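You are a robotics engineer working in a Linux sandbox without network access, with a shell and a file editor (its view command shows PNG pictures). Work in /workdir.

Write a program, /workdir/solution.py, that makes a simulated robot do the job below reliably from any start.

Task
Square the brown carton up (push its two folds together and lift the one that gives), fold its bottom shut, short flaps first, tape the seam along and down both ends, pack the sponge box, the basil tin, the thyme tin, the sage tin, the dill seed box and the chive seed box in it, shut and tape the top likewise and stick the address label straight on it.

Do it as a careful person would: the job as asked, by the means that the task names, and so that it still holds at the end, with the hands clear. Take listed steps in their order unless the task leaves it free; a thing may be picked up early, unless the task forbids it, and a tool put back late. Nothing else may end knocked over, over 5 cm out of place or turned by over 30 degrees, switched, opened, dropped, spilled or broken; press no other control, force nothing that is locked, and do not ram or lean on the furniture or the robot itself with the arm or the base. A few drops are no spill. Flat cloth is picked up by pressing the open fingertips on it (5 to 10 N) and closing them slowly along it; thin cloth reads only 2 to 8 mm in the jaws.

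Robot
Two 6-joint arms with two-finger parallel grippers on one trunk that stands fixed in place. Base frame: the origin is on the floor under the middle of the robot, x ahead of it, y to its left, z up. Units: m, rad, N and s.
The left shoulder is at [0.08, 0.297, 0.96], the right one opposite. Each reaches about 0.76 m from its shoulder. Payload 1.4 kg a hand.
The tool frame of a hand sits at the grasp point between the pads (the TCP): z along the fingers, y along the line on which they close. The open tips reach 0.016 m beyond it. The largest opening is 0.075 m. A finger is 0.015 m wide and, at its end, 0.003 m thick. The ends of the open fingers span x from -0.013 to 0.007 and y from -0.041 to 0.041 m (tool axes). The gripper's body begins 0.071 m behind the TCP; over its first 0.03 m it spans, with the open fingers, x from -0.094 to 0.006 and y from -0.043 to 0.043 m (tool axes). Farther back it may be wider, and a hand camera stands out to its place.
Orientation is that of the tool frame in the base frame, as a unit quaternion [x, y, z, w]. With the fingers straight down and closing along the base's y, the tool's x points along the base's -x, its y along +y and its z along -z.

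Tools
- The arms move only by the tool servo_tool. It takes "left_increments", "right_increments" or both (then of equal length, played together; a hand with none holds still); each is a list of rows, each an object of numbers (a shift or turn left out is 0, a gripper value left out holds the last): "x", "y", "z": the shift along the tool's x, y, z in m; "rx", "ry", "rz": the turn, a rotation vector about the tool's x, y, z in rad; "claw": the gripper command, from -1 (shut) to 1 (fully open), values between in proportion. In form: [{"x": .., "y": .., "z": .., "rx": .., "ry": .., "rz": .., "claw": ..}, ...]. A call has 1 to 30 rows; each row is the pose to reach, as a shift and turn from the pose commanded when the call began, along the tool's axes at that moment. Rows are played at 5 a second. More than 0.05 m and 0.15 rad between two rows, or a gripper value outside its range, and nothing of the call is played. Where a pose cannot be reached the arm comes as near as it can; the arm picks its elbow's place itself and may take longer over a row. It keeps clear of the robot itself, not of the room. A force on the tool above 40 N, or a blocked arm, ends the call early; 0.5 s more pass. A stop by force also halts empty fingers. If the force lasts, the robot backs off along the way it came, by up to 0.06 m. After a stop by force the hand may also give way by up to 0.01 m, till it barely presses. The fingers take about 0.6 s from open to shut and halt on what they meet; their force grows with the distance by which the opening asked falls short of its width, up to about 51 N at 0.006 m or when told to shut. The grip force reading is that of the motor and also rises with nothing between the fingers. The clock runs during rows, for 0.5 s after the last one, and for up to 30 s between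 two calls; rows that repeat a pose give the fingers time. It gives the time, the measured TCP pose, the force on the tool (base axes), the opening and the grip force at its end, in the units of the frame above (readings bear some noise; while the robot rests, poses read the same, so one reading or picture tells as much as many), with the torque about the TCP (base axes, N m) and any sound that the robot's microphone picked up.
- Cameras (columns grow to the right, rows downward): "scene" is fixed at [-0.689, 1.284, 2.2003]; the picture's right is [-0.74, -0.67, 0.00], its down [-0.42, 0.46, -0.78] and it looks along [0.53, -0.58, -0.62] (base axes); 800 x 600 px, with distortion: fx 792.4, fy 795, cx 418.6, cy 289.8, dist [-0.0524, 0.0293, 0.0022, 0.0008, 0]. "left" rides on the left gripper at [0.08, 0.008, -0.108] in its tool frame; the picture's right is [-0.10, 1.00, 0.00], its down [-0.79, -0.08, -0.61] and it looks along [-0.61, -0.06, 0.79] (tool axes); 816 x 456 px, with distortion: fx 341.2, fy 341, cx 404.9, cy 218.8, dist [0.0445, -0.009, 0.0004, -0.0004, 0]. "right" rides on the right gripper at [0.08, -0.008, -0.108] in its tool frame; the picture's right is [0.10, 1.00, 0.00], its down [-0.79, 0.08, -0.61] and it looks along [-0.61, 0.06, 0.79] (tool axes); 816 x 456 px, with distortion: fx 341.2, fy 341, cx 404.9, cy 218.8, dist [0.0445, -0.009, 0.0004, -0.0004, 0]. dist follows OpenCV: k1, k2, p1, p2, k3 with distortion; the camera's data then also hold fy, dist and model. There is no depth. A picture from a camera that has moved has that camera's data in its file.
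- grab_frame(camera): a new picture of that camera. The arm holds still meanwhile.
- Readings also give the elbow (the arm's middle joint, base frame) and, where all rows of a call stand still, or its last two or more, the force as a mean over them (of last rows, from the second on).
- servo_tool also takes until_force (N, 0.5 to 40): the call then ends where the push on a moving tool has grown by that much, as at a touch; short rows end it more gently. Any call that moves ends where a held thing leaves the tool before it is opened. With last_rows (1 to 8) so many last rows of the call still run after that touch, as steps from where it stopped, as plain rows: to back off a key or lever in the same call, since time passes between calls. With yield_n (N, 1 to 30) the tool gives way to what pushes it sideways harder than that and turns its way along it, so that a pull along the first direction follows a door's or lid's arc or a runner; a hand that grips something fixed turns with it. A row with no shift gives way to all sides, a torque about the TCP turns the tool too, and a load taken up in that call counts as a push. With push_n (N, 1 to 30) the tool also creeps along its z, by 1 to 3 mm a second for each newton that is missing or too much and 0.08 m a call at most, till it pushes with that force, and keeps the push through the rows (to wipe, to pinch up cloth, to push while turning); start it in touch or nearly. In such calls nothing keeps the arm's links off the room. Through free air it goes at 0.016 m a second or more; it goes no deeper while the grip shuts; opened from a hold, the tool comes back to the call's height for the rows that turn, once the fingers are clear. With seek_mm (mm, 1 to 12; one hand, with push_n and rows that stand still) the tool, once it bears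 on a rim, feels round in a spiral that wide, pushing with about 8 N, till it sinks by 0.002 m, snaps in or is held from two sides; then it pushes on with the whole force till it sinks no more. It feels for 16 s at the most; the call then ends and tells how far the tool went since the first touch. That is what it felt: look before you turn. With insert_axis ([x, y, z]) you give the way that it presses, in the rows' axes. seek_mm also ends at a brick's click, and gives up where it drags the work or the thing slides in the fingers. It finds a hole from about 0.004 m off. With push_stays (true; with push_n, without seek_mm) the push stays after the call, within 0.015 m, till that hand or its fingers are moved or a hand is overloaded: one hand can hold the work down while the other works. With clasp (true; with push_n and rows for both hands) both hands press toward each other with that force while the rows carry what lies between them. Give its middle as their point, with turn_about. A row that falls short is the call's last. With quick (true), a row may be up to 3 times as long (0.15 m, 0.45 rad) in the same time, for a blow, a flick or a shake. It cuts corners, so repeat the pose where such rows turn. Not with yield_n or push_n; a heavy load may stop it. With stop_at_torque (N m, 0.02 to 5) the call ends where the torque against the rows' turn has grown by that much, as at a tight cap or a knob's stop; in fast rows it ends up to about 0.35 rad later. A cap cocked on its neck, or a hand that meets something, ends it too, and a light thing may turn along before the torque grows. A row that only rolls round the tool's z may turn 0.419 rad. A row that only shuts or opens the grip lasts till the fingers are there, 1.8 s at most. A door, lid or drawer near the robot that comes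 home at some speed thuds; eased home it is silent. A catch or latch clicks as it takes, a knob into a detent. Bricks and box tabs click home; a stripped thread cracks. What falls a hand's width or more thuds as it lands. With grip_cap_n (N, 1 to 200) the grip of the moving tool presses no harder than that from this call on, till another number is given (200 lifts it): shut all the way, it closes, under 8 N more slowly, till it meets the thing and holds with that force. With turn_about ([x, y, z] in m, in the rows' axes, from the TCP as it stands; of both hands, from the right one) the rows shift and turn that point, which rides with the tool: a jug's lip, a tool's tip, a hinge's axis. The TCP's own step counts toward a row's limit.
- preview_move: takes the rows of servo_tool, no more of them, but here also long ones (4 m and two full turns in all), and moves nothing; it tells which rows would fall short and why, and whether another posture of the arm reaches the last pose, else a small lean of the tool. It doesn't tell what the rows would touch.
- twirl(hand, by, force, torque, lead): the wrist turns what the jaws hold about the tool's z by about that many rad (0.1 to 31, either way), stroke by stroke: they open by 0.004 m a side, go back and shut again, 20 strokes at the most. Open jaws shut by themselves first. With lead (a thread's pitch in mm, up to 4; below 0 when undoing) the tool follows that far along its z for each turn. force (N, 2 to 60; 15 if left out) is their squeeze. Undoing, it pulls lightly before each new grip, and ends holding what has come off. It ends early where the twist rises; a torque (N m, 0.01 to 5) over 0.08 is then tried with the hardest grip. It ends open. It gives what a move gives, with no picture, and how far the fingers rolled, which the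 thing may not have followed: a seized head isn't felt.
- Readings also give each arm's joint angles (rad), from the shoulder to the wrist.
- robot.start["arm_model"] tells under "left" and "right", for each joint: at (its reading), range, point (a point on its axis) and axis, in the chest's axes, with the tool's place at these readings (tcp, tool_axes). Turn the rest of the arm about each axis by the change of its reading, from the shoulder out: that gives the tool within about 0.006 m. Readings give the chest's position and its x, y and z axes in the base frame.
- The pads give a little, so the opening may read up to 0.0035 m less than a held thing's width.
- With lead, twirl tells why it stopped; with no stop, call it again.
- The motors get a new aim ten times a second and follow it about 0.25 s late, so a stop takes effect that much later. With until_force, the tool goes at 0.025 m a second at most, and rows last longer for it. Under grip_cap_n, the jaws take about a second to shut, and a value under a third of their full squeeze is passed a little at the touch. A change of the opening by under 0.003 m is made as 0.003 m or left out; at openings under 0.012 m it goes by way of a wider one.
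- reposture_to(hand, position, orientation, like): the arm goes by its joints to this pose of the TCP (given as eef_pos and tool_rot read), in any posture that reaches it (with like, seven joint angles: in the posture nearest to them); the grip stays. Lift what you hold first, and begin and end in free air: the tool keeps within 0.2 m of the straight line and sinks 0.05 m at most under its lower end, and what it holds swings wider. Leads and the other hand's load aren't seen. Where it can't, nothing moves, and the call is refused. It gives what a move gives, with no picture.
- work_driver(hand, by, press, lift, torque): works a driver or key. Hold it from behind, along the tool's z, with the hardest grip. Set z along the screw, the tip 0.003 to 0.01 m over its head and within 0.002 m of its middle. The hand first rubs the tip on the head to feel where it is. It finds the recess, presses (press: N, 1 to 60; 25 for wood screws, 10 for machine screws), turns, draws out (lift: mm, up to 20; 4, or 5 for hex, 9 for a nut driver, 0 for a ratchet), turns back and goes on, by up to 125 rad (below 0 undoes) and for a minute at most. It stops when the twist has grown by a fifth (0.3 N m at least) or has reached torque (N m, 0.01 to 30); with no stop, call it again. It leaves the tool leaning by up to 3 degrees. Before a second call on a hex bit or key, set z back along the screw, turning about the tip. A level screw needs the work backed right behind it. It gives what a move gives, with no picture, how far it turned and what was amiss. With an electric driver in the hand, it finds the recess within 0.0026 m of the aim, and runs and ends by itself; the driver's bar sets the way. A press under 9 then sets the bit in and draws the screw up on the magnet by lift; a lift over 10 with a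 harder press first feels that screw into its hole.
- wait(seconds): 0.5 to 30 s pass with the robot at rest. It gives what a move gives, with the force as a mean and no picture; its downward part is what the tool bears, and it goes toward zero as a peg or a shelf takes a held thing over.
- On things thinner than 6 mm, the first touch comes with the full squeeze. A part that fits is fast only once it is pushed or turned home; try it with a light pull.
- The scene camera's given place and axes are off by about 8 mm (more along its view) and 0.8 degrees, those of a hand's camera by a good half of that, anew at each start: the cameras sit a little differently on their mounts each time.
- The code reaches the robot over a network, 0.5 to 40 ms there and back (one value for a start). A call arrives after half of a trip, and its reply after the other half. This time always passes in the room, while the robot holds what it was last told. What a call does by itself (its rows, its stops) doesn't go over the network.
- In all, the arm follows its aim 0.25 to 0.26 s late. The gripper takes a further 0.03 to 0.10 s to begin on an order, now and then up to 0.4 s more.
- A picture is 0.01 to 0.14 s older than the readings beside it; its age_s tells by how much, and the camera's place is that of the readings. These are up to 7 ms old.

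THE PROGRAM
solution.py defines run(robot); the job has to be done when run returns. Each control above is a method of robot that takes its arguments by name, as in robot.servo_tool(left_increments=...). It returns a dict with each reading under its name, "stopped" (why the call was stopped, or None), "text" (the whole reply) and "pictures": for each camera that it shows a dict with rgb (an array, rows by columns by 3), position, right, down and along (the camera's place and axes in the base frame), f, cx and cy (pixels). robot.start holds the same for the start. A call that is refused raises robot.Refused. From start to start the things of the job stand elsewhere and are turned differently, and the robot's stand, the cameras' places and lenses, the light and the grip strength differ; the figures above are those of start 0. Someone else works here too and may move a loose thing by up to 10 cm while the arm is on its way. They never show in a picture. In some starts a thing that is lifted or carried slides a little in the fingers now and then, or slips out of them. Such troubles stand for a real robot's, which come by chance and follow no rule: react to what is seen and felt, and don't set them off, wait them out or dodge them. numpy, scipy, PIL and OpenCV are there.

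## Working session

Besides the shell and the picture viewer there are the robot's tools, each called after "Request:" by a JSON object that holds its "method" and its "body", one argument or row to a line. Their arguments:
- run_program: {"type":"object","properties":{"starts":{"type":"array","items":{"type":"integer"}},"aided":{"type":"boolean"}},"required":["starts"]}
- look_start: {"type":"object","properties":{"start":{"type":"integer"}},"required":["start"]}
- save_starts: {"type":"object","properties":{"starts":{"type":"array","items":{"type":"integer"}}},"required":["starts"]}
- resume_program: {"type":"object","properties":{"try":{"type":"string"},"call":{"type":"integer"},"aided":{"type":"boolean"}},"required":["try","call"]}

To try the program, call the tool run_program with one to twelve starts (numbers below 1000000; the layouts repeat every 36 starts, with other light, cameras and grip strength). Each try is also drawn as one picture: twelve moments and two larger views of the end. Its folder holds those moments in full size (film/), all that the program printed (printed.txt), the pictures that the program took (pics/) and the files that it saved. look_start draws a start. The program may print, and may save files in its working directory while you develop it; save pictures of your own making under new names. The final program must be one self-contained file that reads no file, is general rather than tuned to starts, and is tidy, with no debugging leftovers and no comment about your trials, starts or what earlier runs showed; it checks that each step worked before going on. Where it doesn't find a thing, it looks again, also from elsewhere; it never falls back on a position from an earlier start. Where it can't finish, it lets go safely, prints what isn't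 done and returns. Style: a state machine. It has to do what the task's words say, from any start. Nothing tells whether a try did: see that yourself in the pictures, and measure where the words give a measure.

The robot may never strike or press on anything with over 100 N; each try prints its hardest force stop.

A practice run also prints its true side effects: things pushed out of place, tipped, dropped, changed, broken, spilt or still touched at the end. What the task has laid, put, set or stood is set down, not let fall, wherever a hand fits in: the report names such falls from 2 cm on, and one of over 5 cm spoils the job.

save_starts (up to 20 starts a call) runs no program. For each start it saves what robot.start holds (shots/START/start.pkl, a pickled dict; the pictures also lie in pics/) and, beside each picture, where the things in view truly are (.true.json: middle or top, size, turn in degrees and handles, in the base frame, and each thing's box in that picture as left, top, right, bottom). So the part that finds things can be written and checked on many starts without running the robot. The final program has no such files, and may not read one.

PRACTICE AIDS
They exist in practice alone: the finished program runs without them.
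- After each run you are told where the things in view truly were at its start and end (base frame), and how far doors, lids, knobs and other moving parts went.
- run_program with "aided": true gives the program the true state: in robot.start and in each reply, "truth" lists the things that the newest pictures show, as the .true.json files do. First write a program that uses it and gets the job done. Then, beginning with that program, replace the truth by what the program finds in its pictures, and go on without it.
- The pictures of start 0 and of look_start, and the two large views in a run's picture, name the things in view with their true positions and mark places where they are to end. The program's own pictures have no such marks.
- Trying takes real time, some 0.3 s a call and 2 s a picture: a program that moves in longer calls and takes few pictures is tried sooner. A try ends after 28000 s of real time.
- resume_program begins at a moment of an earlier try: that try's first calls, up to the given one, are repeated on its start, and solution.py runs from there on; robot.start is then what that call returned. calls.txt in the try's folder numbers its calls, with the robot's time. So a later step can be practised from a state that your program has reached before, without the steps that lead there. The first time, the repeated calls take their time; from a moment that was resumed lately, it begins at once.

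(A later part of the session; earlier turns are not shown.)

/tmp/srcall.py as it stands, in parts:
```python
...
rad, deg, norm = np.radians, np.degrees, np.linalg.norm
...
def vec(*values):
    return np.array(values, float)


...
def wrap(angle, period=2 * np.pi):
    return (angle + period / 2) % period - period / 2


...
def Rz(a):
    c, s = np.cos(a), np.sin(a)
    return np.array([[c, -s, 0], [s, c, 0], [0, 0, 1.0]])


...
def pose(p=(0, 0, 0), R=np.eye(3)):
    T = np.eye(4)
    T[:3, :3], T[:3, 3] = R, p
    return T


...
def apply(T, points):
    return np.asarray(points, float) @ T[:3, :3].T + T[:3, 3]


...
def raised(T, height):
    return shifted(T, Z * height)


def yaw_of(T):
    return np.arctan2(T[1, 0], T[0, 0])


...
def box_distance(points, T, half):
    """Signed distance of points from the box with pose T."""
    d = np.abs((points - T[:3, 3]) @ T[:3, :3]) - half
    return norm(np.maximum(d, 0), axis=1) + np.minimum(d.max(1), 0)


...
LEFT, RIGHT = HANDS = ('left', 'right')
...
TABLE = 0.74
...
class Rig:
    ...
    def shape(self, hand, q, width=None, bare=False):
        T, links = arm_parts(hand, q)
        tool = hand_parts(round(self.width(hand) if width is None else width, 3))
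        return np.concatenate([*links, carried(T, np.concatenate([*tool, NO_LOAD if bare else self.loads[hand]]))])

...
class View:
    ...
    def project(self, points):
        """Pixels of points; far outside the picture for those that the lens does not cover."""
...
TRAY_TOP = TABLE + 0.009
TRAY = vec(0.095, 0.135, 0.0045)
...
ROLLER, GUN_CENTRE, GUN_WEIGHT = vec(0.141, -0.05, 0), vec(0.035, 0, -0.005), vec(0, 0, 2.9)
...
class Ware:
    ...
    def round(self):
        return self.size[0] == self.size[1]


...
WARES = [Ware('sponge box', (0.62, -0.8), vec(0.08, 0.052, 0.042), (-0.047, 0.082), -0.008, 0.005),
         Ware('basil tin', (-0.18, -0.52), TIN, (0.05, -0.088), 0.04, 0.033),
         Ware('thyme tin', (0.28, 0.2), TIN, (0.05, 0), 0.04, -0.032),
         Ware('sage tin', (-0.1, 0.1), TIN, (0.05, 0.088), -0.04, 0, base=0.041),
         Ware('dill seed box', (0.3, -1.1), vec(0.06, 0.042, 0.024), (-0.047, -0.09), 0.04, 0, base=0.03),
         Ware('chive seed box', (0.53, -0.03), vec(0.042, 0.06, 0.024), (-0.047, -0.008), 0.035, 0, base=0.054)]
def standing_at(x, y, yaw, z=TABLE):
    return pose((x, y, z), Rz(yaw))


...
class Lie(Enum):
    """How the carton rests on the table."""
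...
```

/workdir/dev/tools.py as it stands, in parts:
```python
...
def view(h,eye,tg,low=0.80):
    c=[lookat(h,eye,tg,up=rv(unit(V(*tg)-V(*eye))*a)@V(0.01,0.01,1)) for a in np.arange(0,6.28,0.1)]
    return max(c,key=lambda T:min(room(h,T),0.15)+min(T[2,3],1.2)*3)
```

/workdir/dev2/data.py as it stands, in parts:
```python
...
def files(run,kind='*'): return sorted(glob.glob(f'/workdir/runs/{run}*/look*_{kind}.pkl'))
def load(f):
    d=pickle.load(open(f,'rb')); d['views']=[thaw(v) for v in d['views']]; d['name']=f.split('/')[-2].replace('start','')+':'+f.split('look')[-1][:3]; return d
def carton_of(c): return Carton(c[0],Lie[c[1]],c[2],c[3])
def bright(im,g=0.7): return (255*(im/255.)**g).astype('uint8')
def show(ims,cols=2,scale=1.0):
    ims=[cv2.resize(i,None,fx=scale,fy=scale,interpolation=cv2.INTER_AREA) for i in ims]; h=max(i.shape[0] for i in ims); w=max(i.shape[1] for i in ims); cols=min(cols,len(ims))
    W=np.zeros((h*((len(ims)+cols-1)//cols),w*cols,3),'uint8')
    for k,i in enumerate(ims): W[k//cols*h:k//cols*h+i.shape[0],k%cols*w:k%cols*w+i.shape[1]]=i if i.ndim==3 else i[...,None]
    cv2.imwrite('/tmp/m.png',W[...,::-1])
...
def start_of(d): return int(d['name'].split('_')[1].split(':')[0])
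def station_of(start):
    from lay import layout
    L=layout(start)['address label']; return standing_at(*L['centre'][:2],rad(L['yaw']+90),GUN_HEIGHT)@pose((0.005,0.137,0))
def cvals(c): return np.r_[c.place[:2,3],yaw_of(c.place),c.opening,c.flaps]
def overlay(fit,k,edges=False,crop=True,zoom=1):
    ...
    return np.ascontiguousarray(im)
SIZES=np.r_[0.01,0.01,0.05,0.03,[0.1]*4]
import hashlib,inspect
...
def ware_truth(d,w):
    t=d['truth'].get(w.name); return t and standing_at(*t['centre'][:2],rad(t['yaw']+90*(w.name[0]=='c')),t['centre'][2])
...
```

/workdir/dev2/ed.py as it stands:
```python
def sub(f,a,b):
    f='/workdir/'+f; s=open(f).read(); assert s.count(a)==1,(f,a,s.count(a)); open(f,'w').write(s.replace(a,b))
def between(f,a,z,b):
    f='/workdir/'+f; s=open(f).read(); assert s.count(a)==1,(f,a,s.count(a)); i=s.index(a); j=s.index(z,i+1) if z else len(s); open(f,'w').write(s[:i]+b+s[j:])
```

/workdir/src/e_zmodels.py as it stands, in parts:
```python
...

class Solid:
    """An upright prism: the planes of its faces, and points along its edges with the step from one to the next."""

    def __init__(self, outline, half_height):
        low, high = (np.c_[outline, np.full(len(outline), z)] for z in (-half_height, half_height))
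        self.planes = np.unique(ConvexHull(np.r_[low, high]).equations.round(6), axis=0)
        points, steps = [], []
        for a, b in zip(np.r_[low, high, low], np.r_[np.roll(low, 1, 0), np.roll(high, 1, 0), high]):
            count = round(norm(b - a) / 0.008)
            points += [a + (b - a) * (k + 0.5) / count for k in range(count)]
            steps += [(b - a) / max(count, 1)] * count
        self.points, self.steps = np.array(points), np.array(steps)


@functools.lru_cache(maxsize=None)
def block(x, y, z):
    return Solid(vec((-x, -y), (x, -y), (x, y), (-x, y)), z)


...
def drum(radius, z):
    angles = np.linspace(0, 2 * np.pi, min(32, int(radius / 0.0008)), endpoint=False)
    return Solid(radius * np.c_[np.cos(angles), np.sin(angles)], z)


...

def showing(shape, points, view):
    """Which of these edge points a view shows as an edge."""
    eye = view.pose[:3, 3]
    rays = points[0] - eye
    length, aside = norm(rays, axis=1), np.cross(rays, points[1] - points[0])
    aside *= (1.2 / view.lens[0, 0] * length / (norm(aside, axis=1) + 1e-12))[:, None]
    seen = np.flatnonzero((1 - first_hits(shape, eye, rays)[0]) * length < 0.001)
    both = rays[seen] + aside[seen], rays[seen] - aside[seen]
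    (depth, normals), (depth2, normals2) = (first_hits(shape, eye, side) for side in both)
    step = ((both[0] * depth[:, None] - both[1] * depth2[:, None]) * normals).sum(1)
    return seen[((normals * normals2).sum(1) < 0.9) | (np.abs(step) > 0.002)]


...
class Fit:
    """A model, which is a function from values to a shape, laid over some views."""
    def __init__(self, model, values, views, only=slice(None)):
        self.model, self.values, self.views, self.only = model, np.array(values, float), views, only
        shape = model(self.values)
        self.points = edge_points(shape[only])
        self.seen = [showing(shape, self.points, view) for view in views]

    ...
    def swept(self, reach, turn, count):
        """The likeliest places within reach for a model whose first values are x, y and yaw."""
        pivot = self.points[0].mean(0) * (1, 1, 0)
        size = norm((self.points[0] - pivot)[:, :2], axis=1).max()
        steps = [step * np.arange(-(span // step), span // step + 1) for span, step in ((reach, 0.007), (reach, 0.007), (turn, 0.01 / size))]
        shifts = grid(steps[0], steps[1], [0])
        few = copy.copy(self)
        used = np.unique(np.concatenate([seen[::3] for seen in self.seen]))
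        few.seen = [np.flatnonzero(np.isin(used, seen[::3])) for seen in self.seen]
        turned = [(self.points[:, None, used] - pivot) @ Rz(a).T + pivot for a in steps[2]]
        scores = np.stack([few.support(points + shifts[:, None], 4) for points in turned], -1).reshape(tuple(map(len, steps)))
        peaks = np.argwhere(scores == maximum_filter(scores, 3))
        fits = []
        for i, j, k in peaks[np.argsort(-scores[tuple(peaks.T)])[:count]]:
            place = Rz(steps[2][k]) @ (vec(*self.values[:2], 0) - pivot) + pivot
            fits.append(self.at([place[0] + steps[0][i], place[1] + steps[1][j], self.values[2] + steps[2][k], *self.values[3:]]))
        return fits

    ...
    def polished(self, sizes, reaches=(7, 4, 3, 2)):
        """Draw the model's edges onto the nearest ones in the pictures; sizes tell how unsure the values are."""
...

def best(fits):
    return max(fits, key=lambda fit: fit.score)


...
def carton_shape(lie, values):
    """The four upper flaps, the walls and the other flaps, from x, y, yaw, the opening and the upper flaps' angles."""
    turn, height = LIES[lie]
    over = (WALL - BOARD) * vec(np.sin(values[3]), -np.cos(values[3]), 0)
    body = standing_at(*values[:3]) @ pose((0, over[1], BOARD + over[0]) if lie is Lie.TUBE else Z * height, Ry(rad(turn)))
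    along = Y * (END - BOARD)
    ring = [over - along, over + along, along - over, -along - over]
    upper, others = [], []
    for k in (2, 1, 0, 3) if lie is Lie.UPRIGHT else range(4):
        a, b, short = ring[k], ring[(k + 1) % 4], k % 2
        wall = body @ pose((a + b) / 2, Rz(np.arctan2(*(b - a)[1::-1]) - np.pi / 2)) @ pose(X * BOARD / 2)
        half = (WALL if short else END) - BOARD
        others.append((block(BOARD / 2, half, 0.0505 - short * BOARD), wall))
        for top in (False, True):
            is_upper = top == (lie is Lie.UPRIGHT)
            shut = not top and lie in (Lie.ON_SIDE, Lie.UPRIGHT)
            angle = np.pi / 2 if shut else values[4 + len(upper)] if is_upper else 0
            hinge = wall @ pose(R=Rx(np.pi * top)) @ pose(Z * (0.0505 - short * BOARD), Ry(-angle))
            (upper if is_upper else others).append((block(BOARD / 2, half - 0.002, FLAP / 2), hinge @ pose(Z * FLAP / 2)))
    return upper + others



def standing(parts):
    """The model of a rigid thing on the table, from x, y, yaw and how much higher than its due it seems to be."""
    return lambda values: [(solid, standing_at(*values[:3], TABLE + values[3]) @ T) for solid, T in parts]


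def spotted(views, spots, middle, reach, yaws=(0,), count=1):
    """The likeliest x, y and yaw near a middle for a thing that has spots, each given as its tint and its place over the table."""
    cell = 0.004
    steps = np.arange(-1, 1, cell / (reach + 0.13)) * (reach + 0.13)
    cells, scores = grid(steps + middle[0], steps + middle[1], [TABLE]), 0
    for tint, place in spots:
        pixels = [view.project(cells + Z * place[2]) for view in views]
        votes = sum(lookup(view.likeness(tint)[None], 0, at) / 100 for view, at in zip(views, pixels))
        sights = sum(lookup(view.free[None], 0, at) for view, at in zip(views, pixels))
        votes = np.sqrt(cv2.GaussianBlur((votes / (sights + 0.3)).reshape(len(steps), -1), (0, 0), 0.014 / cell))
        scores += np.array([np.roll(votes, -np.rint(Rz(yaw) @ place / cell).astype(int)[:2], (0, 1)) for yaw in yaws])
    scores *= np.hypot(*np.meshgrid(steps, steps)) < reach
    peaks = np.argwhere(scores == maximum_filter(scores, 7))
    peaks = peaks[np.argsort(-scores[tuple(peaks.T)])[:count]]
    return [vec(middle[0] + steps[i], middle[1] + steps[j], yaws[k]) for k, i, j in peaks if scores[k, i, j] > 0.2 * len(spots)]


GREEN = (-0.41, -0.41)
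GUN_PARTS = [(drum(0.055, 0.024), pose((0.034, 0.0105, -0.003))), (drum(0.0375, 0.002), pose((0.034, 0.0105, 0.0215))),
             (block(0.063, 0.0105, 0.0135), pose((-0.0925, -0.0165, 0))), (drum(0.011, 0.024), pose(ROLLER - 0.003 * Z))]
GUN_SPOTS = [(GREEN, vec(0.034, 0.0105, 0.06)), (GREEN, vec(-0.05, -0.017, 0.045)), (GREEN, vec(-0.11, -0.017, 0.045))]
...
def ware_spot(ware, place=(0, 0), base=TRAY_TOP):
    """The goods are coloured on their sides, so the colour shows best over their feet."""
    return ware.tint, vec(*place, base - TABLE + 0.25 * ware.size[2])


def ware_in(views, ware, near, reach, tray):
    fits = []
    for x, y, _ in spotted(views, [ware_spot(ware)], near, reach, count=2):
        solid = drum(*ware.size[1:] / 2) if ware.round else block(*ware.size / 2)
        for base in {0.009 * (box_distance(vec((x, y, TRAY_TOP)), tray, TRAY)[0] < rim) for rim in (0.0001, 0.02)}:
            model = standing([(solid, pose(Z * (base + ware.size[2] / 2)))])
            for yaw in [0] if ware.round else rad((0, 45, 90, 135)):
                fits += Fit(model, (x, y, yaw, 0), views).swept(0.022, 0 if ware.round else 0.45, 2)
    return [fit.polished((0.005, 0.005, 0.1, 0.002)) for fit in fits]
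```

```bash
cd /workdir; cat > /tmp/e.py <<'E'
from ed import *
sub('src/e_zmodels.py','from x, y, yaw, the opening and the upper flaps\' angles."""','from its place, opening and upper flaps\' angles."""')
sub('src/e_zmodels.py','vec(np.sin(values[3]), -np.cos(values[3]), 0)','vec(np.sin(values[4]), -np.cos(values[4]), 0)')
sub('src/e_zmodels.py','body = standing_at(*values[:3]) @ pose(','body = placed(values) @ pose(')
sub('src/e_zmodels.py','values[4 + len(upper)]','values[5 + len(upper)]')
between('src/e_zmodels.py','def standing(parts):','def spotted','''def rigid(parts):
    return lambda values: [(solid, placed(values) @ T) for solid, T in parts]


''')
sub('src/e_zmodels.py','model = standing(','model = rigid(')
sub('src/e_zmodels.py','''def best(fits):''','''def placed(values):
    """A model's first values are x, y, yaw and how much too high it seems to be."""
    return standing_at(*values[:3], TABLE + values[3])


def best(fits):''')
sub('src/e_zmodels.py','''        self.points, self.steps = np.array(points), np.array(steps)
''','''        self.points, self.steps = np.array(points), np.array(steps)
        self.printed = np.full(len(points), half_height == PRINT)
''')
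sub('src/e_zmodels.py','''class Solid:''','''PRINT = 0.0001  # half the height of a solid that stands for a patch of colour


class Solid:''')
sub('src/e_zmodels.py','def showing(shape, points, view):','def showing(shape, points, printed, view):')
sub('src/e_zmodels.py','| (np.abs(step) > 0.002)]','| (np.abs(step) > 0.002) | printed[seen]]')
sub('src/e_zmodels.py','''        self.seen = [showing(shape, self.points, view) for view in views]''','''        printed = np.concatenate([solid.printed for solid, _ in shape[only]])
        self.seen = [showing(shape, self.points, printed, view) for view in views]''')
sub('src/e_zmodels.py','''        steps = [step * np.arange(-(span // step), span // step + 1) for span, step in ((reach, 0.007), (reach, 0.007), (turn, 0.01 / size))]
''','''        pitch = 0.018 * np.median([norm(view.pose[:3, 3] - self.points[0].mean(0)) for view in self.views])
        steps = [step * np.arange(-(span // step), span // step + 1) for span, step in ((reach, pitch), (reach, pitch), (turn, 1.4 * pitch / size))]
''')
sub('dev2/data.py','yaw_of(c.place),c.opening','yaw_of(c.place),0,c.opening')
sub('dev2/data.py','SIZES=np.r_[0.01,0.01,0.05,0.03,','SIZES=np.r_[0.01,0.01,0.05,0.002,0.03,')
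E
dev2/py /tmp/e.py; cat > /tmp/a.py <<'E'
from data import *
for f in files('091','survey')+files('086','survey')+files('082','survey'):
    d=load(f); k=start_of(d); V=d['views'][:10]
    t=d['truth']['brown carton']; tr=np.r_[t['centre'][:2],rad(t['yaw']+90)]
    x=Fit(functools.partial(carton_shape,Lie.TUBE),[*tr,0,rad(2),0,0,0,0],V).polished([0.01,0.01,0.05,0.01]+[1e-4]*5,(7,7,4,3,2))
    G=station_of(k); g=Fit(rigid([(a,pose(Z*0.038)@T) for a,T in GUN_PARTS]),[*G[:2,3],yaw_of(G),0],V).polished([0.01,0.01,0.05,0.01],(7,7,4,3,2))
    w=WARES[5]; T=ware_truth(d,w); b=Fit(rigid([(block(*w.size/2),pose(Z*0.021))]),[*T[:2,3],yaw_of(T),-0.004],V).polished([0.01,0.01,0.05,0.01],(7,7,4,3,2))
    print(d['name'],'carton',((x.values[[0,1,3]]-np.r_[tr[:2],0])*1e3).round(1),'gun',((g.values[[0,1,3]]-np.r_[G[:2,3],0])*1e3).round(1),'chive',((b.values[[0,1,3]]-np.r_[T[:2,3],0])*1e3).round(1))
E
time dev2/py /tmp/a.py; for r in runs/091* ; do echo $r; grep open_up $r/log.txt | head -1 | sed 's/.* l\[/l[/'; done
```

```text
091_16:001 carton [-3.7  0.2 -4. ] gun [-2.7 -3.2 -3.5] chive [-1.1 -0.7 -5.4]
091_18:001 carton [-4.6 -0.7 -1.3] gun [-1.9 -2.5  0.8] chive [-0.7 -0.8 -5.7]
091_19:001 carton [-3.7  0.2 -2.3] gun [-1.3 -2.  -1.9] chive [-2.5  0.9 -3.4]
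091_3:001 carton [-3.7  0.2 -8. ] gun [-2.7 -2.9 -4.8] chive [-3.2 -0.1 -8.2]
086_2:001 carton [-3.4  1.7 -2.2] gun [-2.4 -1.7 -2.8] chive [-0.2  1.2 -3. ]
086_3:001 carton [-3.6  0.7 -8.1] gun [-3.  -2.1 -4.5] chive [-3.2  0.4 -8.8]
086_5:001 carton [-2.8 -0.3 -4. ] gun [ 1.1 -2.2 -3.7] chive [-2.3  0.6 -5.7]
086_7:001 carton [-3.2  0.4 -4.7] gun [ 3.2 -1.5 -4.8] chive [-4.8  0.5 -3.8]
082_0:001 carton [-3.8  0.1 -3.5] gun [-1.4 -2.9 -2.4] chive [-2.5  0.8 -4.8]
runs/091_start16
l[432, 251, 791]F[-3, 0, 2]w0 r[387, -83, 889]F[1, 0, -2]w75
runs/091_start18
l[372, 151, 792]F[-3, 1, 0]w0 r[268, -175, 890]F[1, -1, 1]w75
runs/091_start19
l[436, 132, 792]F[-5, 2, 0]w0 r[366, -197, 888]F[-1, 3, 2]w75
runs/091_start3
l[504, 179, 791]F[-6, 0, 0]w0 r[429, -154, 892]F[0, 1, 1]w75
real	0m35.518s
user	0m36.058s
sys	0m0.612s
```

```bash
cd /workdir; for r in runs/091* ; do echo $r; grep open_up $r/log.txt | head -4 | sed 's/ .* l\[/ l[/'; grep -A3 "reach:" $r/log.txt | head -0; done; sed -n 60,90p src/b_arms.py
```

```text
runs/091_start16
225.4 l[432, 251, 791]F[-3, 0, 2]w0 r[387, -83, 889]F[1, 0, -2]w75
230.2 l[432, 250, 791]F[-1, -1, 1]w0 r[481, -144, 800]F[3, 1, 0]w0
232.8 l[431, 252, 739]F[1, 0, 2]w0 r[479, -146, 740]F[-4, -1, 1]w0
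234.0 l[431, 244, 739]F[-1, 1, 0]w0 r[478, -138, 744]F[0, 0, -2]w0
runs/091_start18
220.8 l[372, 151, 792]F[-3, 1, 0]w0 r[268, -175, 890]F[1, -1, 1]w75
226.7 l[373, 151, 792]F[-2, 1, 1]w0 r[344, -245, 797]F[2, 1, 0]w0
229.3 l[370, 155, 739]F[0, 0, 2]w0 r[342, -245, 740]F[-1, -1, 6]w0
230.4 l[368, 152, 738]F[-3, 5, 8]w0 r[344, -238, 745]F[2, 0, -2]w0
runs/091_start19
223.0 l[436, 132, 792]F[-5, 2, 0]w0 r[366, -197, 888]F[-1, 3, 2]w75
230.8 l[436, 132, 792]F[-2, 1, 1]w0 r[422, -265, 797]F[-1, 0, 2]w0
233.5 l[433, 136, 739]F[0, 0, 3]w0 r[419, -266, 739]F[-2, -1, 2]w0
234.7 l[432, 134, 738]F[-4, 6, 6]w0 r[421, -257, 744]F[0, -1, -3]w0
runs/091_start3
221.6 l[504, 179, 791]F[-6, 0, 0]w0 r[429, -154, 892]F[0, 1, 1]w75
226.0 l[504, 179, 791]F[-4, 0, 0]w0 r[495, -216, 798]F[-2, 0, 1]w0
228.7 l[503, 183, 740]F[0, 0, 0]w0 r[495, -218, 740]F[0, 0, 2]w0
229.9 l[504, 176, 740]F[-5, 1, 1]w0 r[498, -210, 747]F[-3, 0, 0]w0


def joint_axes(hand, q):
    (top, elbow, knuckle, wrist), link, T = chain(hand, q)
    mirror, across = -SIDE[hand], link[:, 1]
    origins = np.array([shoulder(hand), top, elbow, knuckle, wrist, wrist])
    return origins, np.array([mirror * Z, across, across, across, mirror * link[:, 0], mirror * T[:3, 2]]), T


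def torques(hand, q, point, force):
    origins, directions, _ = joint_axes(hand, q)
    return np.cross(directions, point - origins) @ force


RESTING_LEVERS = {hand: torques(hand, RESTING, forward(hand, RESTING)[:3, 3], np.eye(3)).T for hand in HANDS}


def droop(hand, q):
    """What the arm's own weight bends each joint beyond its reading."""
    origins, directions, T = joint_axes(hand, q)
    centres = np.r_[(origins[1:4] + origins[2:5]) / 2, [origins[4], origins[4] + T[:3, :3] @ vec(0.005, 0, 0.07)]]
    weights = 9.81 * vec(1.4, 1.0, 0.45, 0.4, 0.75) * (np.arange(1, 6) >= np.arange(6)[:, None])
    moments = weights @ centres - weights.sum(1)[:, None] * origins
    torque = (np.cross(Z, moments) * directions).sum(1)
    return rad(vec(0, 0.03, 0.03, 0.3, 0.3, 0) * torque + vec(0, 0.05, 0.1, 0.15, 0.15, 0.15) * np.tanh(torque / 0.05))


def actual(hand, q, errors):
    """The tool's pose at readings q, given the joints' errors and the tool's shift in the resting posture."""
    return shifted(forward(hand, q + errors[:6] + droop(hand, q)), errors[6:9] - RESTING_LEVERS[hand] @ errors[:6])
```

```bash
cd /workdir; for r in runs/091_start{3,18,19} runs/086_start{2,5,7} runs/088_start16; do echo $r; grep -E " (lay_tape|roll):" $r/log.txt | sed -n '3p;5p' | sed 's/ .* l\[/ l[/' | cut -c1-120;  grep -E " dab:" $r/log.txt | sed -n '2p;7p' | sed 's/ .* l\[/ l[/' | cut -c1-60; grep -E " drag:" $r/log.txt | sed -n '3p' | sed 's/ .* l\[/ l[/' | cut -c1-90; done
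```

```text
runs/091_start3
493.4 l[446, 40, 914]F[0, 0, 15]w54 r[619, -62, 1026]F[11, -3, -4]w22 R[-6, -115, -66]L-2f[3, -11, -4]
497.1 l[446, 40, 914]F[-2, 1, 15]w54 r[619, -62, 1079]F[6, -4, -6]w22 R[-6, -116, -14]L-1f[0, -7, -6]
205.6 l[525, 130, 743]F[2, 0, 3]w0 r[496, -61, 748]F[-4, -2, 5]w0
runs/091_start18
517.0 l[359, -64, 917]F[2, -3, 17]w55 r[551, -211, 1042]F[-4, 0, -4]w22 R[0, -159, -57]L-1f[-3, 2, -4]
522.5 l[360, -65, 917]F[-4, 5, 14]w55 r[519, -185, 1077]F[4, -4, -7]w22 R[-5, -116, -21]L-2f[0, -6, -7]
204.5 l[360, 70, 746]F[-1, 3, 11]w0 r[364, -117, 752]F[-3, -2, 10]w0
runs/091_start19
523.4 l[357, -62, 916]F[1, -3, 17]w54 r[548, -210, 1045]F[-4, 0, -4]w22 R[0, -159, -55]L-1f[-2, 3, -4]
528.9 l[358, -64, 916]F[-1, 0, 17]w54 r[519, -184, 1079]F[8, -4, -6]w22 R[-4, -119, -20]L-1f[2, -9, -6]
1344.0 l[389, -29, 843]F[1, 1, 6]w0 r[400, -108, 859]F[-2, 0
1359.0 l[398, -79, 843]F[3, 0, 6]w0 r[417, -207, 897]F[-2, 1
206.1 l[436, 76, 746]F[0, 0, 6]w0 r[424, -112, 750]F[-4, -2, 10]w0
runs/086_start2
521.2 l[366, 15, 915]F[-1, 2, 16]w54 r[518, -115, 1040]F[5, -5, -4]w22
528.0 l[365, 16, 915]F[2, -2, 16]w54 r[503, -102, 1108]F[3, 0, 4]w22
208.4 l[398, 81, 747]F[0, 0, 7]w0 r[378, -137, 749]F[-3, -2, 11]w0
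runs/086_start5
560.4 l[450, 87, 915]F[0, -1, 14]w54 r[623, -12, 1031]F[6, -4, -5]w22
567.1 l[449, 88, 914]F[-2, 1, 12]w54 r[609, -1, 1108]F[5, 0, 5]w22
206.7 l[516, 179, 747]F[-4, 0, 7]w0 r[446, -27, 748]F[-4, -3, 10]w0
runs/086_start7
503.5 l[378, 38, 915]F[1, 1, 14]w54 r[532, -85, 1032]F[10, -4, -4]w22
510.1 l[377, 40, 915]F[0, 1, 10]w54 r[520, -74, 1109]F[2, -2, 6]w22
206.2 l[487, 134, 747]F[-5, 1, 7]w0 r[426, -77, 748]F[-1, -2, 11]w0
runs/088_start16
528.8 l[378, 38, 916]F[0, 1, 15]w54 r[532, -87, 1030]F[8, -5, -4]w22
535.2 l[376, 40, 916]F[1, 0, 11]w55 r[523, -84, 1083]F[2, -3, -2]w22
208.5 l[420, 140, 747]F[2, 0, 8]w0 r[490, -64, 748]F[6, 2, 9]w0
```

```bash
cd /workdir; for r in runs/091_start{3,18}; do echo $r; grep -E " (open_up|break_open|drag):" $r/log.txt | head -17 | sed 's/ [a-z].*|carton \(\[[^]]*\]\).* l\[/ \1 l[/' | cut -c1-150; done; grep -E " (pick|stow):" runs/091_start3/log.txt | head -12 | sed 's/ \([a-z]*:[0-9]*\).* l\[/ \1 l[/' | cut -c1-70
```

```text
runs/091_start3
200.0 [0.525, 0.048, 0.742] l[524, 125, 789]F[-4, 0, 2]w0 r[435, -161, 892]F[0, 0, 2]w75
203.6 [0.525, 0.048, 0.742] l[524, 125, 789]F[-1, 0, 0]w0 r[498, -55, 793]F[-6, -2, 1]w0
205.6 [0.525, 0.048, 0.742] l[525, 130, 743]F[2, 0, 3]w0 r[496, -61, 748]F[-4, -2, 5]w0
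207.8 [0.513, 0.055, 0.742] l[499, 138, 744]F[6, -1, 4]w0 r[494, -53, 748]F[4, -3, 8]w0
208.9 [0.511, 0.057, 0.742] l[490, 137, 784]F[1, 0, -2]w0 r[491, -47, 789]F[0, 0, -2]w0
221.6 [0.511, 0.057, 0.742] l[504, 179, 791]F[-6, 0, 0]w0 r[429, -154, 892]F[0, 1, 1]w75
226.0 [0.511, 0.057, 0.742] l[504, 179, 791]F[-4, 0, 0]w0 r[495, -216, 798]F[-2, 0, 1]w0
228.7 [0.511, 0.057, 0.742] l[503, 183, 740]F[0, 0, 0]w0 r[495, -218, 740]F[0, 0, 2]w0
229.9 [0.511, 0.057, 0.742] l[504, 176, 740]F[-5, 1, 1]w0 r[498, -210, 747]F[-3, 0, 0]w0
232.3 [0.511, 0.058, 0.742] l[500, 166, 738]F[-3, 6, 0]w0 r[497, -200, 746]F[2, -6, -1]w0
235.1 [0.512, 0.06, 0.742] l[501, 164, 739]F[-5, 16, 1]w0 r[500, -193, 757]F[5, -14, -1]w0
237.7 [0.513, 0.059, 0.742] l[502, 164, 739]F[-4, 15, -2]w0 r[501, -179, 808]F[0, -16, 3]w0
242.5 [0.508, -0.061, 0.746] l[500, 50, 739]F[-6, 4, 0]w0 r[496, -211, 888]F[4, -2, 1]w0
244.6 [0.508, -0.061, 0.744] l[500, 50, 739]F[-6, 4, -1]w0 r[496, -180, 887]F[4, -2, 7]w0
248.6 [0.508, -0.061, 0.742] l[503, 290, 939]F[-5, 0, -3]w0 r[496, -180, 887]F[4, -2, 7]w0
255.0 [0.513, -0.028, 0.742] l[503, 290, 940]F[1, 0, -1]w0 r[499, -31, 841]F[-2, -7, 23]w0
260.5 [0.509, -0.048, 0.742] l[503, 290, 940]F[1, 0, 0]w0 r[495, -243, 930]F[-6, 2, -2]w0
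runs/091_start18
197.0 [0.374, -0.009, 0.742] l[362, 65, 788]F[1, -1, 0]w0 r[272, -201, 890]F[0, 1, 2]w75
202.5 [0.374, -0.009, 0.742] l[362, 65, 788]F[1, 0, 1]w0 r[366, -115, 791]F[3, 0, -1]w0
204.5 [0.374, -0.009, 0.742] l[360, 70, 746]F[-1, 3, 11]w0 r[364, -117, 752]F[-3, -2, 10]w0
207.2 [0.374, 0.027, 0.742] l[368, 108, 746]F[1, 0, 7]w0 r[354, -78, 752]F[3, -7, 10]w0
208.4 [0.373, 0.028, 0.742] l[370, 107, 786]F[-3, 1, -1]w0 r[340, -73, 790]F[0, 0, -3]w0
220.8 [0.373, 0.028, 0.742] l[372, 151, 792]F[-3, 1, 0]w0 r[268, -175, 890]F[1, -1, 1]w75
226.7 [0.373, 0.028, 0.742] l[373, 151, 792]F[-2, 1, 1]w0 r[344, -245, 797]F[2, 1, 0]w0
229.3 [0.373, 0.028, 0.742] l[370, 155, 739]F[0, 0, 2]w0 r[342, -245, 740]F[-1, -1, 6]w0
230.4 [0.373, 0.028, 0.742] l[368, 152, 738]F[-3, 5, 8]w0 r[344, -238, 745]F[2, 0, -2]w0
232.8 [0.374, 0.042, 0.742] l[369, 149, 738]F[2, 9, 10]w0 r[348, -217, 750]F[4, -3, -2]w0
235.5 [0.375, 0.042, 0.742] l[369, 146, 739]F[-1, 21, 10]w0 r[349, -214, 761]F[1, -13, -1]w0
238.1 [0.375, 0.041, 0.742] l[369, 146, 739]F[4, 20, 7]w0 r[352, -199, 813]F[-2, -13, 2]w0
242.9 [0.397, -0.082, 0.743] l[405, 27, 739]F[-4, 7, 3]w0 r[362, -235, 888]F[4, -2, 1]w0
245.0 [0.397, -0.082, 0.743] l[405, 27, 739]F[-3, 7, 3]w0 r[368, -201, 892]F[2, -2, 11]w0
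248.9 [0.397, -0.082, 0.742] l[449, 259, 941]F[-6, 0, -2]w0 r[368, -201, 892]F[1, -2, 12]w0
255.3 [0.41, -0.046, 0.742] l[449, 259, 941]F[-4, -1, -1]w0 r[396, -49, 842]F[-2, -10, 27]w0
260.9 [0.401, -0.079, 0.742] l[450, 259, 941]F[-3, -1, 0]w0 r[357, -265, 930]F[0, 1, -3]w0
789.1 pick:1769 l[588, 281, 835]F[-12, 0, -2]w75 r[331, -330, 965]F[-4
791.1 pick:1773 l[590, 282, 777]F[0, 1, 2]w75 r[331, -330, 965]F[-3, 0
794.3 pick:1774 l[591, 282, 775]F[3, -1, 0]w51 r[331, -330, 965]F[-2, 
795.4 pick:1779 l[589, 282, 834]F[10, -1, 1]w51 r[331, -330, 965]F[-2,
801.5 stow:1796 l[476, 117, 982]F[6, -4, 3]w51 r[331, -330, 965]F[-1, 
803.9 stow:1798 l[475, 116, 856]F[0, 0, 1]w51 r[331, -330, 965]F[-2, 1
806.5 stow:1799 l[458, 105, 789]F[3, -3, -1]w51 r[331, -330, 965]F[-1,
808.2 stow:1801 l[459, 106, 788]F[4, -3, -1]w60 r[331, -330, 965]F[0, 
810.3 stow:1803 l[477, 114, 853]F[-5, 5, 0]w60 r[331, -330, 965]F[0, 1
812.3 stow:1805 l[476, 115, 852]F[0, 0, 0]w0 r[331, -330, 965]F[0, 1, 
817.9 stow:1806 l[468, 102, 815]F[4, -2, -1]w0 r[331, -330, 965]F[0, 0
820.5 stow:1809 l[477, 114, 979]F[-1, 2, -2]w0 r[331, -330, 965]F[0, 0
```

```bash
cd /workdir
cat > /tmp/e.py <<'E'
from ed import *
sub('dev2/data.py',"; return d\ndef carton_of","""
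    if int(d['name'][:3])<92:
        dz=-1e-3*DZ.get(start_of(d),-4)
        for v in d['views']: v.pose=raised(v.pose,dz)
        d['at']={h:raised(T,dz) for h,T in d['at'].items()}
        if 'marks' in d: d['marks']=d['marks']+Z*dz
    return d
DZ={16:-4.2,18:-2.2,19:-2.4,3:-7.1,2:-2.6,5:-4.3,7:-4.5,0:-3.5}
def carton_of""")
E
dev2/py /tmp/e.py; cat > /tmp/a.py <<'E'
from data import *
ims=[]
for f in files('091','ware')[:8]+files('086','ware')[:14]:
    d=load(f); w=[w for w in WARES if w.name==d['ware']][0]; T=ware_truth(d,w)
    v=d['views'][0]; s=np.arange(-0.045,0.045,0.0004); P=apply(T,np.stack([*np.meshgrid(s,-s),np.full((len(s),)*2,w.size[2]/2)],-1))
    im=bright(cv2.remap(v.rgb,v.project(P).astype('float32'),None,cv2.INTER_LINEAR)); im[::25,::25]=(255,0,0); im[112,:]=im[:,112]=(0,0,255); ims.append(im)
show(ims[:18],6)
E
time dev2/py /tmp/a.py
```

```text
real	0m0.732s
user	0m0.624s
sys	0m0.087s
```

View /tmp/m.png

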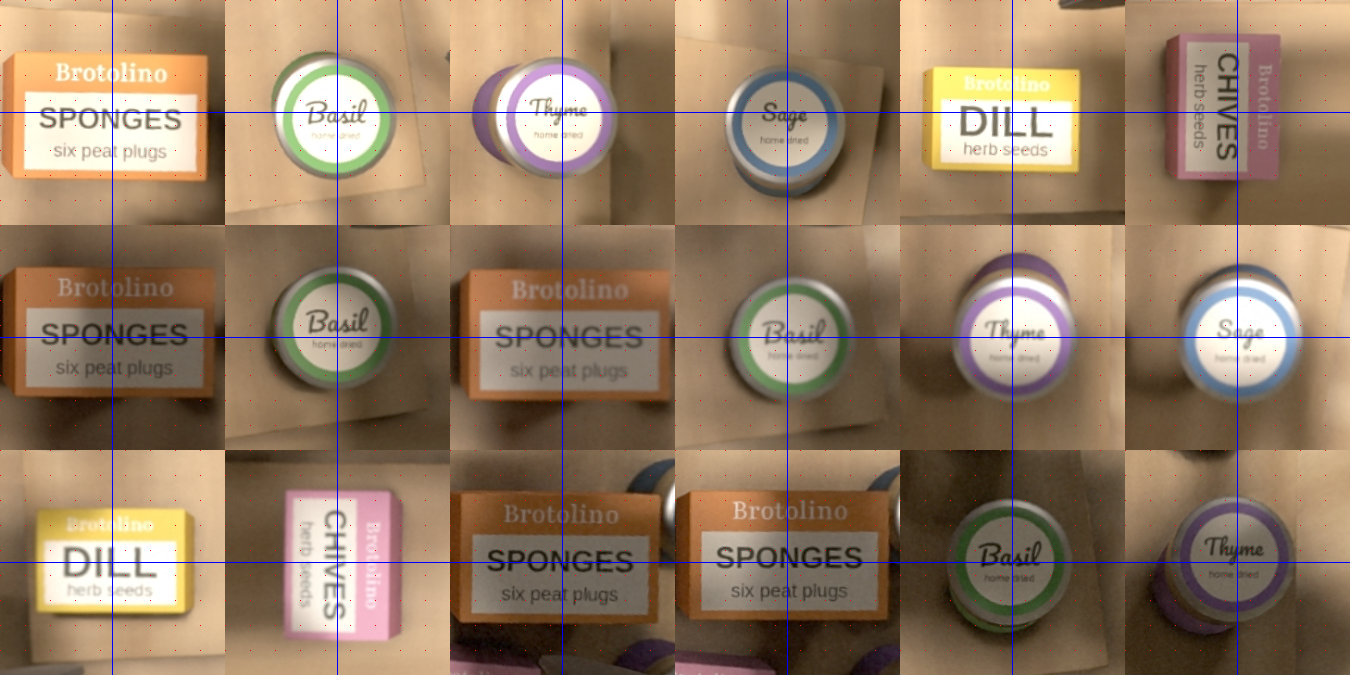

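```bash
cd /workdir; cat > /tmp/e.py <<'E'
from ed import *
between('src/e_zmodels.py','def ware_in(',None,'''def ware_parts(ware, base):
    """A ware and the print on its top."""
    middle, top = (pose(Z * (base + ware.size[2] * part)) for part in (0.5, 1))
    if ware.round:
        return [(drum(*ware.size[1:] / 2), middle), (drum(0.017, PRINT), top), (drum(0.0217, PRINT), top)]
    short, long = np.sort(ware.size[:2] / 2)
    return [(block(*ware.size / 2), middle),
            (block(0.885 * long, 0.62 * short, PRINT), top @ pose(R=Rz(np.pi / 2 * ware.size[:2].argmax())) @ pose(Y * 0.24 * short))]


def ware_in(views, ware, near, reach, tray):
    fits = []
    for x, y, _ in spotted(views, [ware_spot(ware)], near, reach, count=2):
        for base in {0.009 * (box_distance(vec((x, y, TRAY_TOP)), tray, TRAY)[0] < rim) for rim in (0.0001, 0.02)}:
            model = rigid(ware_parts(ware, base))
            for yaw in [0] if ware.round else rad(range(0, 360, 45)):
                fits += Fit(model, (x, y, yaw, 0), views).swept(0.025, 0 if ware.round else 0.45, 2)
    return [fit.polished((0.005, 0.005, 0.1, 0.002)) for fit in fits]
''')
sub('src/e_zmodels.py','(drum(0.055, 0.024), pose((0.034, 0.0105, -0.003))), (drum(0.0375, 0.002), pose((0.034, 0.0105, 0.0215))),','(drum(0.0545, 0.024), pose((0.034, 0.0095, 0))), (drum(0.038, PRINT), pose((0.034, 0.0095, 0.024))),')
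sub('src/e_zmodels.py','pose((-0.0925, -0.0165, 0))), (drum(0.011, 0.024), pose(ROLLER - 0.003 * Z))]','pose((-0.0925, -0.017, 0.002))), (drum(0.011, 0.024), pose(ROLLER))]')
E
dev2/py /tmp/e.py; cat > /tmp/a.py <<'E'
from data import *
ims=[]
for f in files('091','ware')+files('086','ware')+files('088','ware')+files('085','ware'):
    d=load(f); w=[w for w in WARES if w.name==d['ware']][0]; T=ware_truth(d,w); t0=time.process_time()
    fs=sorted(ware_in(d['views'],w,d['guess'][:2,3],0.13,pose((*T[:2,3],TABLE+0.0045))),key=lambda f:-f.score)
    if not fs: print(d['name'],w.name,'none'); continue
    x=fs[0]; far=[g for g in fs if norm(g.values[:2]-x.values[:2])>0.01]
    if norm(x.values[:2]-T[:2,3])>0.0035 or x.share<0.5 or far and far[0].score>0.7*x.score:
        print(d['name'],w.name[:5],((x.values[:2]-T[:2,3])*1e3).round(1),0 if w.round else round(deg(wrap(x.values[2]-yaw_of(T),np.pi))),round(x.values[3]*1e3,1),'sh %.2f sc %.0f'%(x.share,x.score),'next %.2f %.0f'%(far[0].share,far[0].score) if far else '',round(time.process_time()-t0,1))
        ims.append(overlay(x,0))
    else: print('%.2f/%.2f'%(x.share,far[0].share if far else 0),end=' ')
show(ims[:24],8)
E
time dev2/py /tmp/a.py
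```

```text
091_18:033 spong [-8.4 -0.2] -1 -5.0 sh 0.48 sc 559 next 0.32 360 0.4
091_18:035 basil [-1.2 -1.9] 0 0.9 sh 0.47 sc 662 next 0.02 32 0.1
091_18:037 thyme [-1.8 -1.8] 0 0.1 sh 0.40 sc 575 next 0.04 58 0.1
091_18:039 sage  [-1.4 -3.1] 0 -3.6 sh 0.47 sc 662 next 0.02 36 0.1
0.77/0.51 091_18:043 chive [-2.4 -6.7] -1 5.9 sh 0.45 sc 436 next 0.29 276 0.2
0.72/0.33 091_19:033 basil [-4.  -0.7] 0 1.7 sh 0.50 sc 646 next 0.03 32 0.1
091_19:035 thyme [-3.5 -1.1] 0 1.8 sh 0.42 sc 606 next 0.03 48 0.1
091_19:037 sage  [-4.  -1.1] 0 5.8 sh 0.37 sc 534 next 0.04 58 0.1
0.58/0.11 091_19:040 sage  [-4.  -1.7] 0 3.9 sh 0.43 sc 613 next 0.08 100 0.1
0.63/0.35 0.66/0.39 0.75/0.43 091_3:037 basil [-1.7  0.2] 0 6.8 sh 0.41 sc 536 next 0.02 19 0.1
091_3:039 thyme [-3.1 -1.7] 0 -0.3 sh 0.52 sc 560 next 0.13 165 0.1
091_3:040 thyme [-18.4  -2.6] 0 -5.1 sh 0.50 sc 747 next 0.07 93 0.1
091_3:042 sage  [-8.7 -0.7] 0 0.0 sh 0.57 sc 810 next 0.03 53 0.1
091_3:044 dill  [-45.4 -16.5] -89 2.4 sh 0.28 sc 206 next 0.24 188 0.2
091_3:046 chive [-10.6   3.7] 0 -1.6 sh 0.54 sc 511 next 0.29 281 0.3
0.73/0.33 086_2:039 basil [ 1.3 -1.7] 0 0.4 sh 0.29 sc 387 next 0.03 42 0.1
086_2:041 thyme [-0.9  0.4] 0 3.4 sh 0.35 sc 520 next 0.11 174 0.1
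086_2:043 sage  [-1.5  0.5] 0 6.7 sh 0.31 sc 466 next 0.01 9 0.1
086_2:045 dill  [-0.5 -1. ] 1 0.8 sh 0.54 sc 496 next 0.42 384 0.3
0.63/0.32 0.70/0.34 086_5:040 spong [-3.9 -2.6] 0 -1.5 sh 0.48 sc 555 next 0.37 408 0.4
086_5:042 basil [-0.5 -1.7] 0 3.4 sh 0.49 sc 650 next 0.04 54 0.1
086_5:044 thyme [-1.9 -2.5] 0 3.0 sh 0.48 sc 658 next 0.04 52 0.1
086_5:046 sage  [-2.8 -1.2] 0 2.9 sh 0.48 sc 641 next 0.06 74 0.1
086_5:048 dill  [-3.9 -0.7] 0 -1.9 sh 0.61 sc 552 next 0.42 385 0.3
0.73/0.42 086_7:033 spong [-6.8 -7.7] 0 -1.4 sh 0.41 sc 473 next 0.34 389 0.4
086_7:035 basil [-7.9 -0.5] 0 -1.9 sh 0.30 sc 373 next 0.04 51 0.1
086_7:037 thyme [-5.4 -1.2] 0 3.1 sh 0.47 sc 659 next 0.08 116 0.1
086_7:039 sage  [-5.5 -0.2] 0 5.1 sh 0.47 sc 645 next 0.03 41 0.1
086_7:041 dill  [-5.7  1.8] 0 0.8 sh 0.67 sc 613 next 0.32 295 0.3
086_7:043 chive [-4.5 -0.2] 1 0.9 sh 0.58 sc 559 next 0.33 315 0.2
088_16:037 spong [12.3 -4.2] -1 0.6 sh 0.46 sc 497 next 0.43 475 0.3
088_16:038 spong [11.2 -2.2] 0 0.8 sh 0.51 sc 595 next 0.47 545 0.4
088_16:040 basil [-0.  -1.8] 0 3.4 sh 0.34 sc 423 next 0.03 37 0.1
088_16:041 basil [15.  12.8] 0 -2.0 sh 0.29 sc 381 next 0.04 47 0.1
088_16:043 thyme [-0.3  0.4] 0 -0.8 sh 0.34 sc 404 next 0.11 146 0.1
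088_16:044 thyme [-0.8 -0.2] 0 -0.5 sh 0.34 sc 477 next 0.06 86 0.1
088_16:046 sage  [0.3 0.2] 0 -1.2 sh 0.33 sc 308 next 0.09 90 0.1
088_16:047 sage  [-1.6  0.4] 0 3.5 sh 0.27 sc 360 next 0.09 122 0.1
0.62/0.40 0.64/0.30 088_16:052 chive [-1.2 -4. ] 0 -1.6 sh 0.59 sc 612 next 0.39 378 0.2
0.60/0.27 088_3:039 sponge box none
088_3:040 spong [ 1.6 -1. ] -1 -13.0 sh 0.37 sc 386 next 0.50 381 0.4
088_3:042 basil [-3.3 -0.2] 0 -2.7 sh 0.29 sc 301 next 0.02 18 0.1
088_3:043 basil [-0.3 -0.5] 0 -1.5 sh 0.21 sc 268 next 0.03 36 0.1
088_3:045 thyme [-3.7 -1.5] 0 2.2 sh 0.53 sc 697 next 0.15 203 0.1
088_3:046 thyme [-3.7 -1.1] 0 4.2 sh 0.44 sc 630 next 0.06 97 0.1
088_3:048 sage tin none
088_3:049 sage  [-2.7 -1.6] 0 3.8 sh 0.48 sc 681 next 0.07 95 0.1
088_3:051 dill  [-40.4 -66.7] -8 -7.1 sh 0.20 sc 161 next 0.32 157 0.2
088_3:052 dill  [9.  4.8] 0 -0.3 sh 0.75 sc 683 next 0.39 361 0.2
088_3:054 chive seed box none
088_3:055 chive [-7.2  5.8] 0 -3.8 sh 0.52 sc 493 next 0.31 292 0.2
085_0:004 spong [-2.4  6.8] -1 -6.9 sh 0.49 sc 567 next 0.33 379 0.9
085_0:006 basil [-4.3 -0.1] 0 4.3 sh 0.45 sc 631 next 0.02 24 0.7
085_0:008 thyme [-3.7  0. ] 0 -0.3 sh 0.55 sc 824 next 0.07 99 0.7
0.52/0.09 0.75/0.49 0.60/0.31 
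real	0m18.347s
user	0m18.209s
sys	0m0.264s
```

View /tmp/m.png

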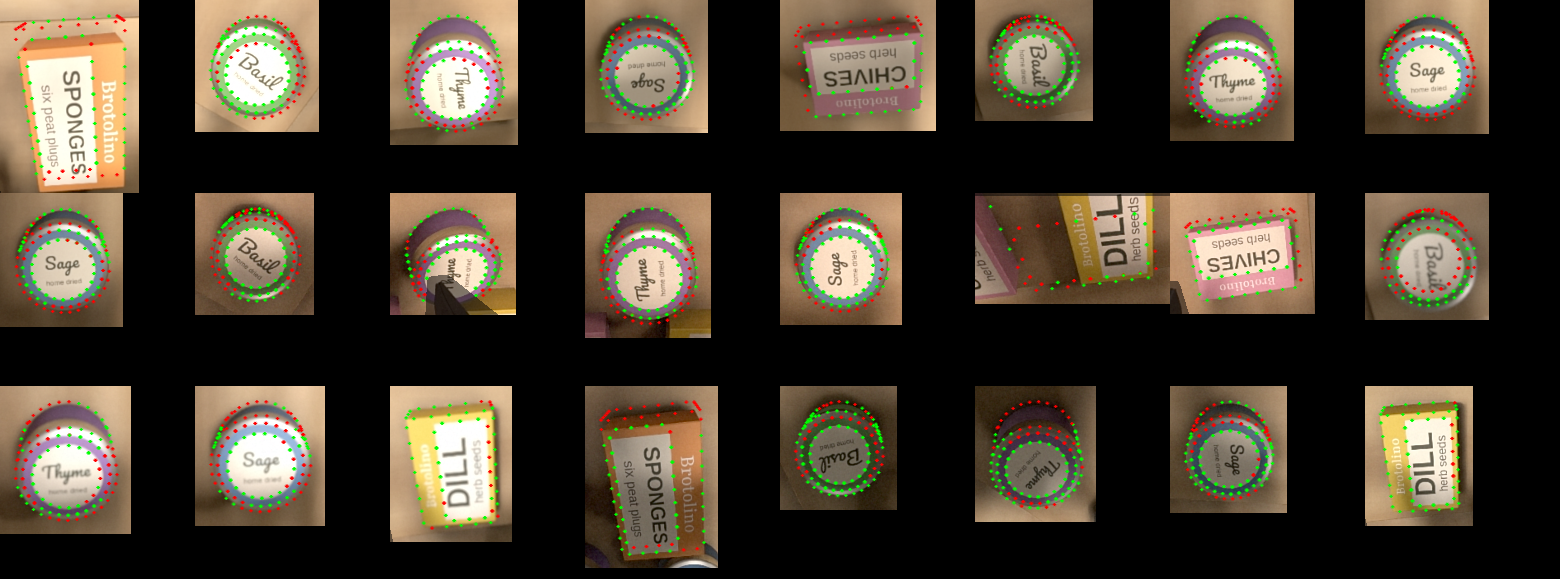

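```bash
cd /workdir; cat > /tmp/a.py <<'E'
from data import *
ims=[]
for r,k in (('091_start3',40),('091_start3',42),('091_start3',44),('091_start3',46),('088_start16',38),('088_start16',41),('088_start3',52),('086_start7',33)):
    d=load(glob.glob(f'/workdir/runs/{r}/look{k:03d}*')[0]); v=d['views'][0]
    parts=[(s,ware_truth(d,w)@pose(-Z*w.size[2]/2)@T) for w in WARES if w.name in d['fresh'] and d['truth'][w.name]['centre'][1]>0.2 for s,T in ware_parts(w,0)[:1]]
    f=Fit(lambda v:parts,[0],d['views']); ims.append(overlay(f,0,crop=False)); print(d['name'],d['ware'],v.q.round(2),d['at'][LEFT][:3,3].round(3),d['truth'][d['ware']]['centre'],d['clock'])
show(ims,2,0.8)
E
time dev2/py /tmp/a.py
```

```text
091_3:040 thyme tin [-0.23  1.12  0.62  1.33  1.57 -0.23] [0.524 0.425 0.85 ] [0.529, 0.427, 0.765] 887.1
091_3:042 sage tin [0.04 1.14 0.61 1.52 1.58 0.11] [0.497 0.282 0.85 ] [0.494, 0.282, 0.765] 930.1
091_3:044 dill seed box [-0.27  1.23  0.49  1.13  1.47 -0.35] [0.586 0.452 0.836] [0.599, 0.455, 0.761] 972.1
091_3:046 chive seed box [ 0.04  1.24  0.5   1.36  1.83 -1.65] [0.591 0.369 0.839] [0.596, 0.373, 0.761] 1014.7
088_16:038 sponge box [-0.32  0.37  1.89  0.83  1.71  1.  ] [0.376 0.392 0.855] [0.377, 0.396, 0.77] 811.1
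088_16:041 basil tin [-0.34  1.21  0.47  1.41  1.57  1.58] [0.572 0.433 0.847] [0.57, 0.428, 0.765] 875.1
088_3:052 dill seed box [-0.27  1.24  0.45  1.13  1.48 -0.35] [0.592 0.455 0.839] [0.599, 0.455, 0.761] 1021.0
086_7:033 sponge box [-0.42  1.11  0.65  1.43  1.42  0.97] [0.512 0.434 0.857] [0.512, 0.433, 0.77] 746.3
real	0m1.259s
user	0m1.101s
sys	0m0.159s
```

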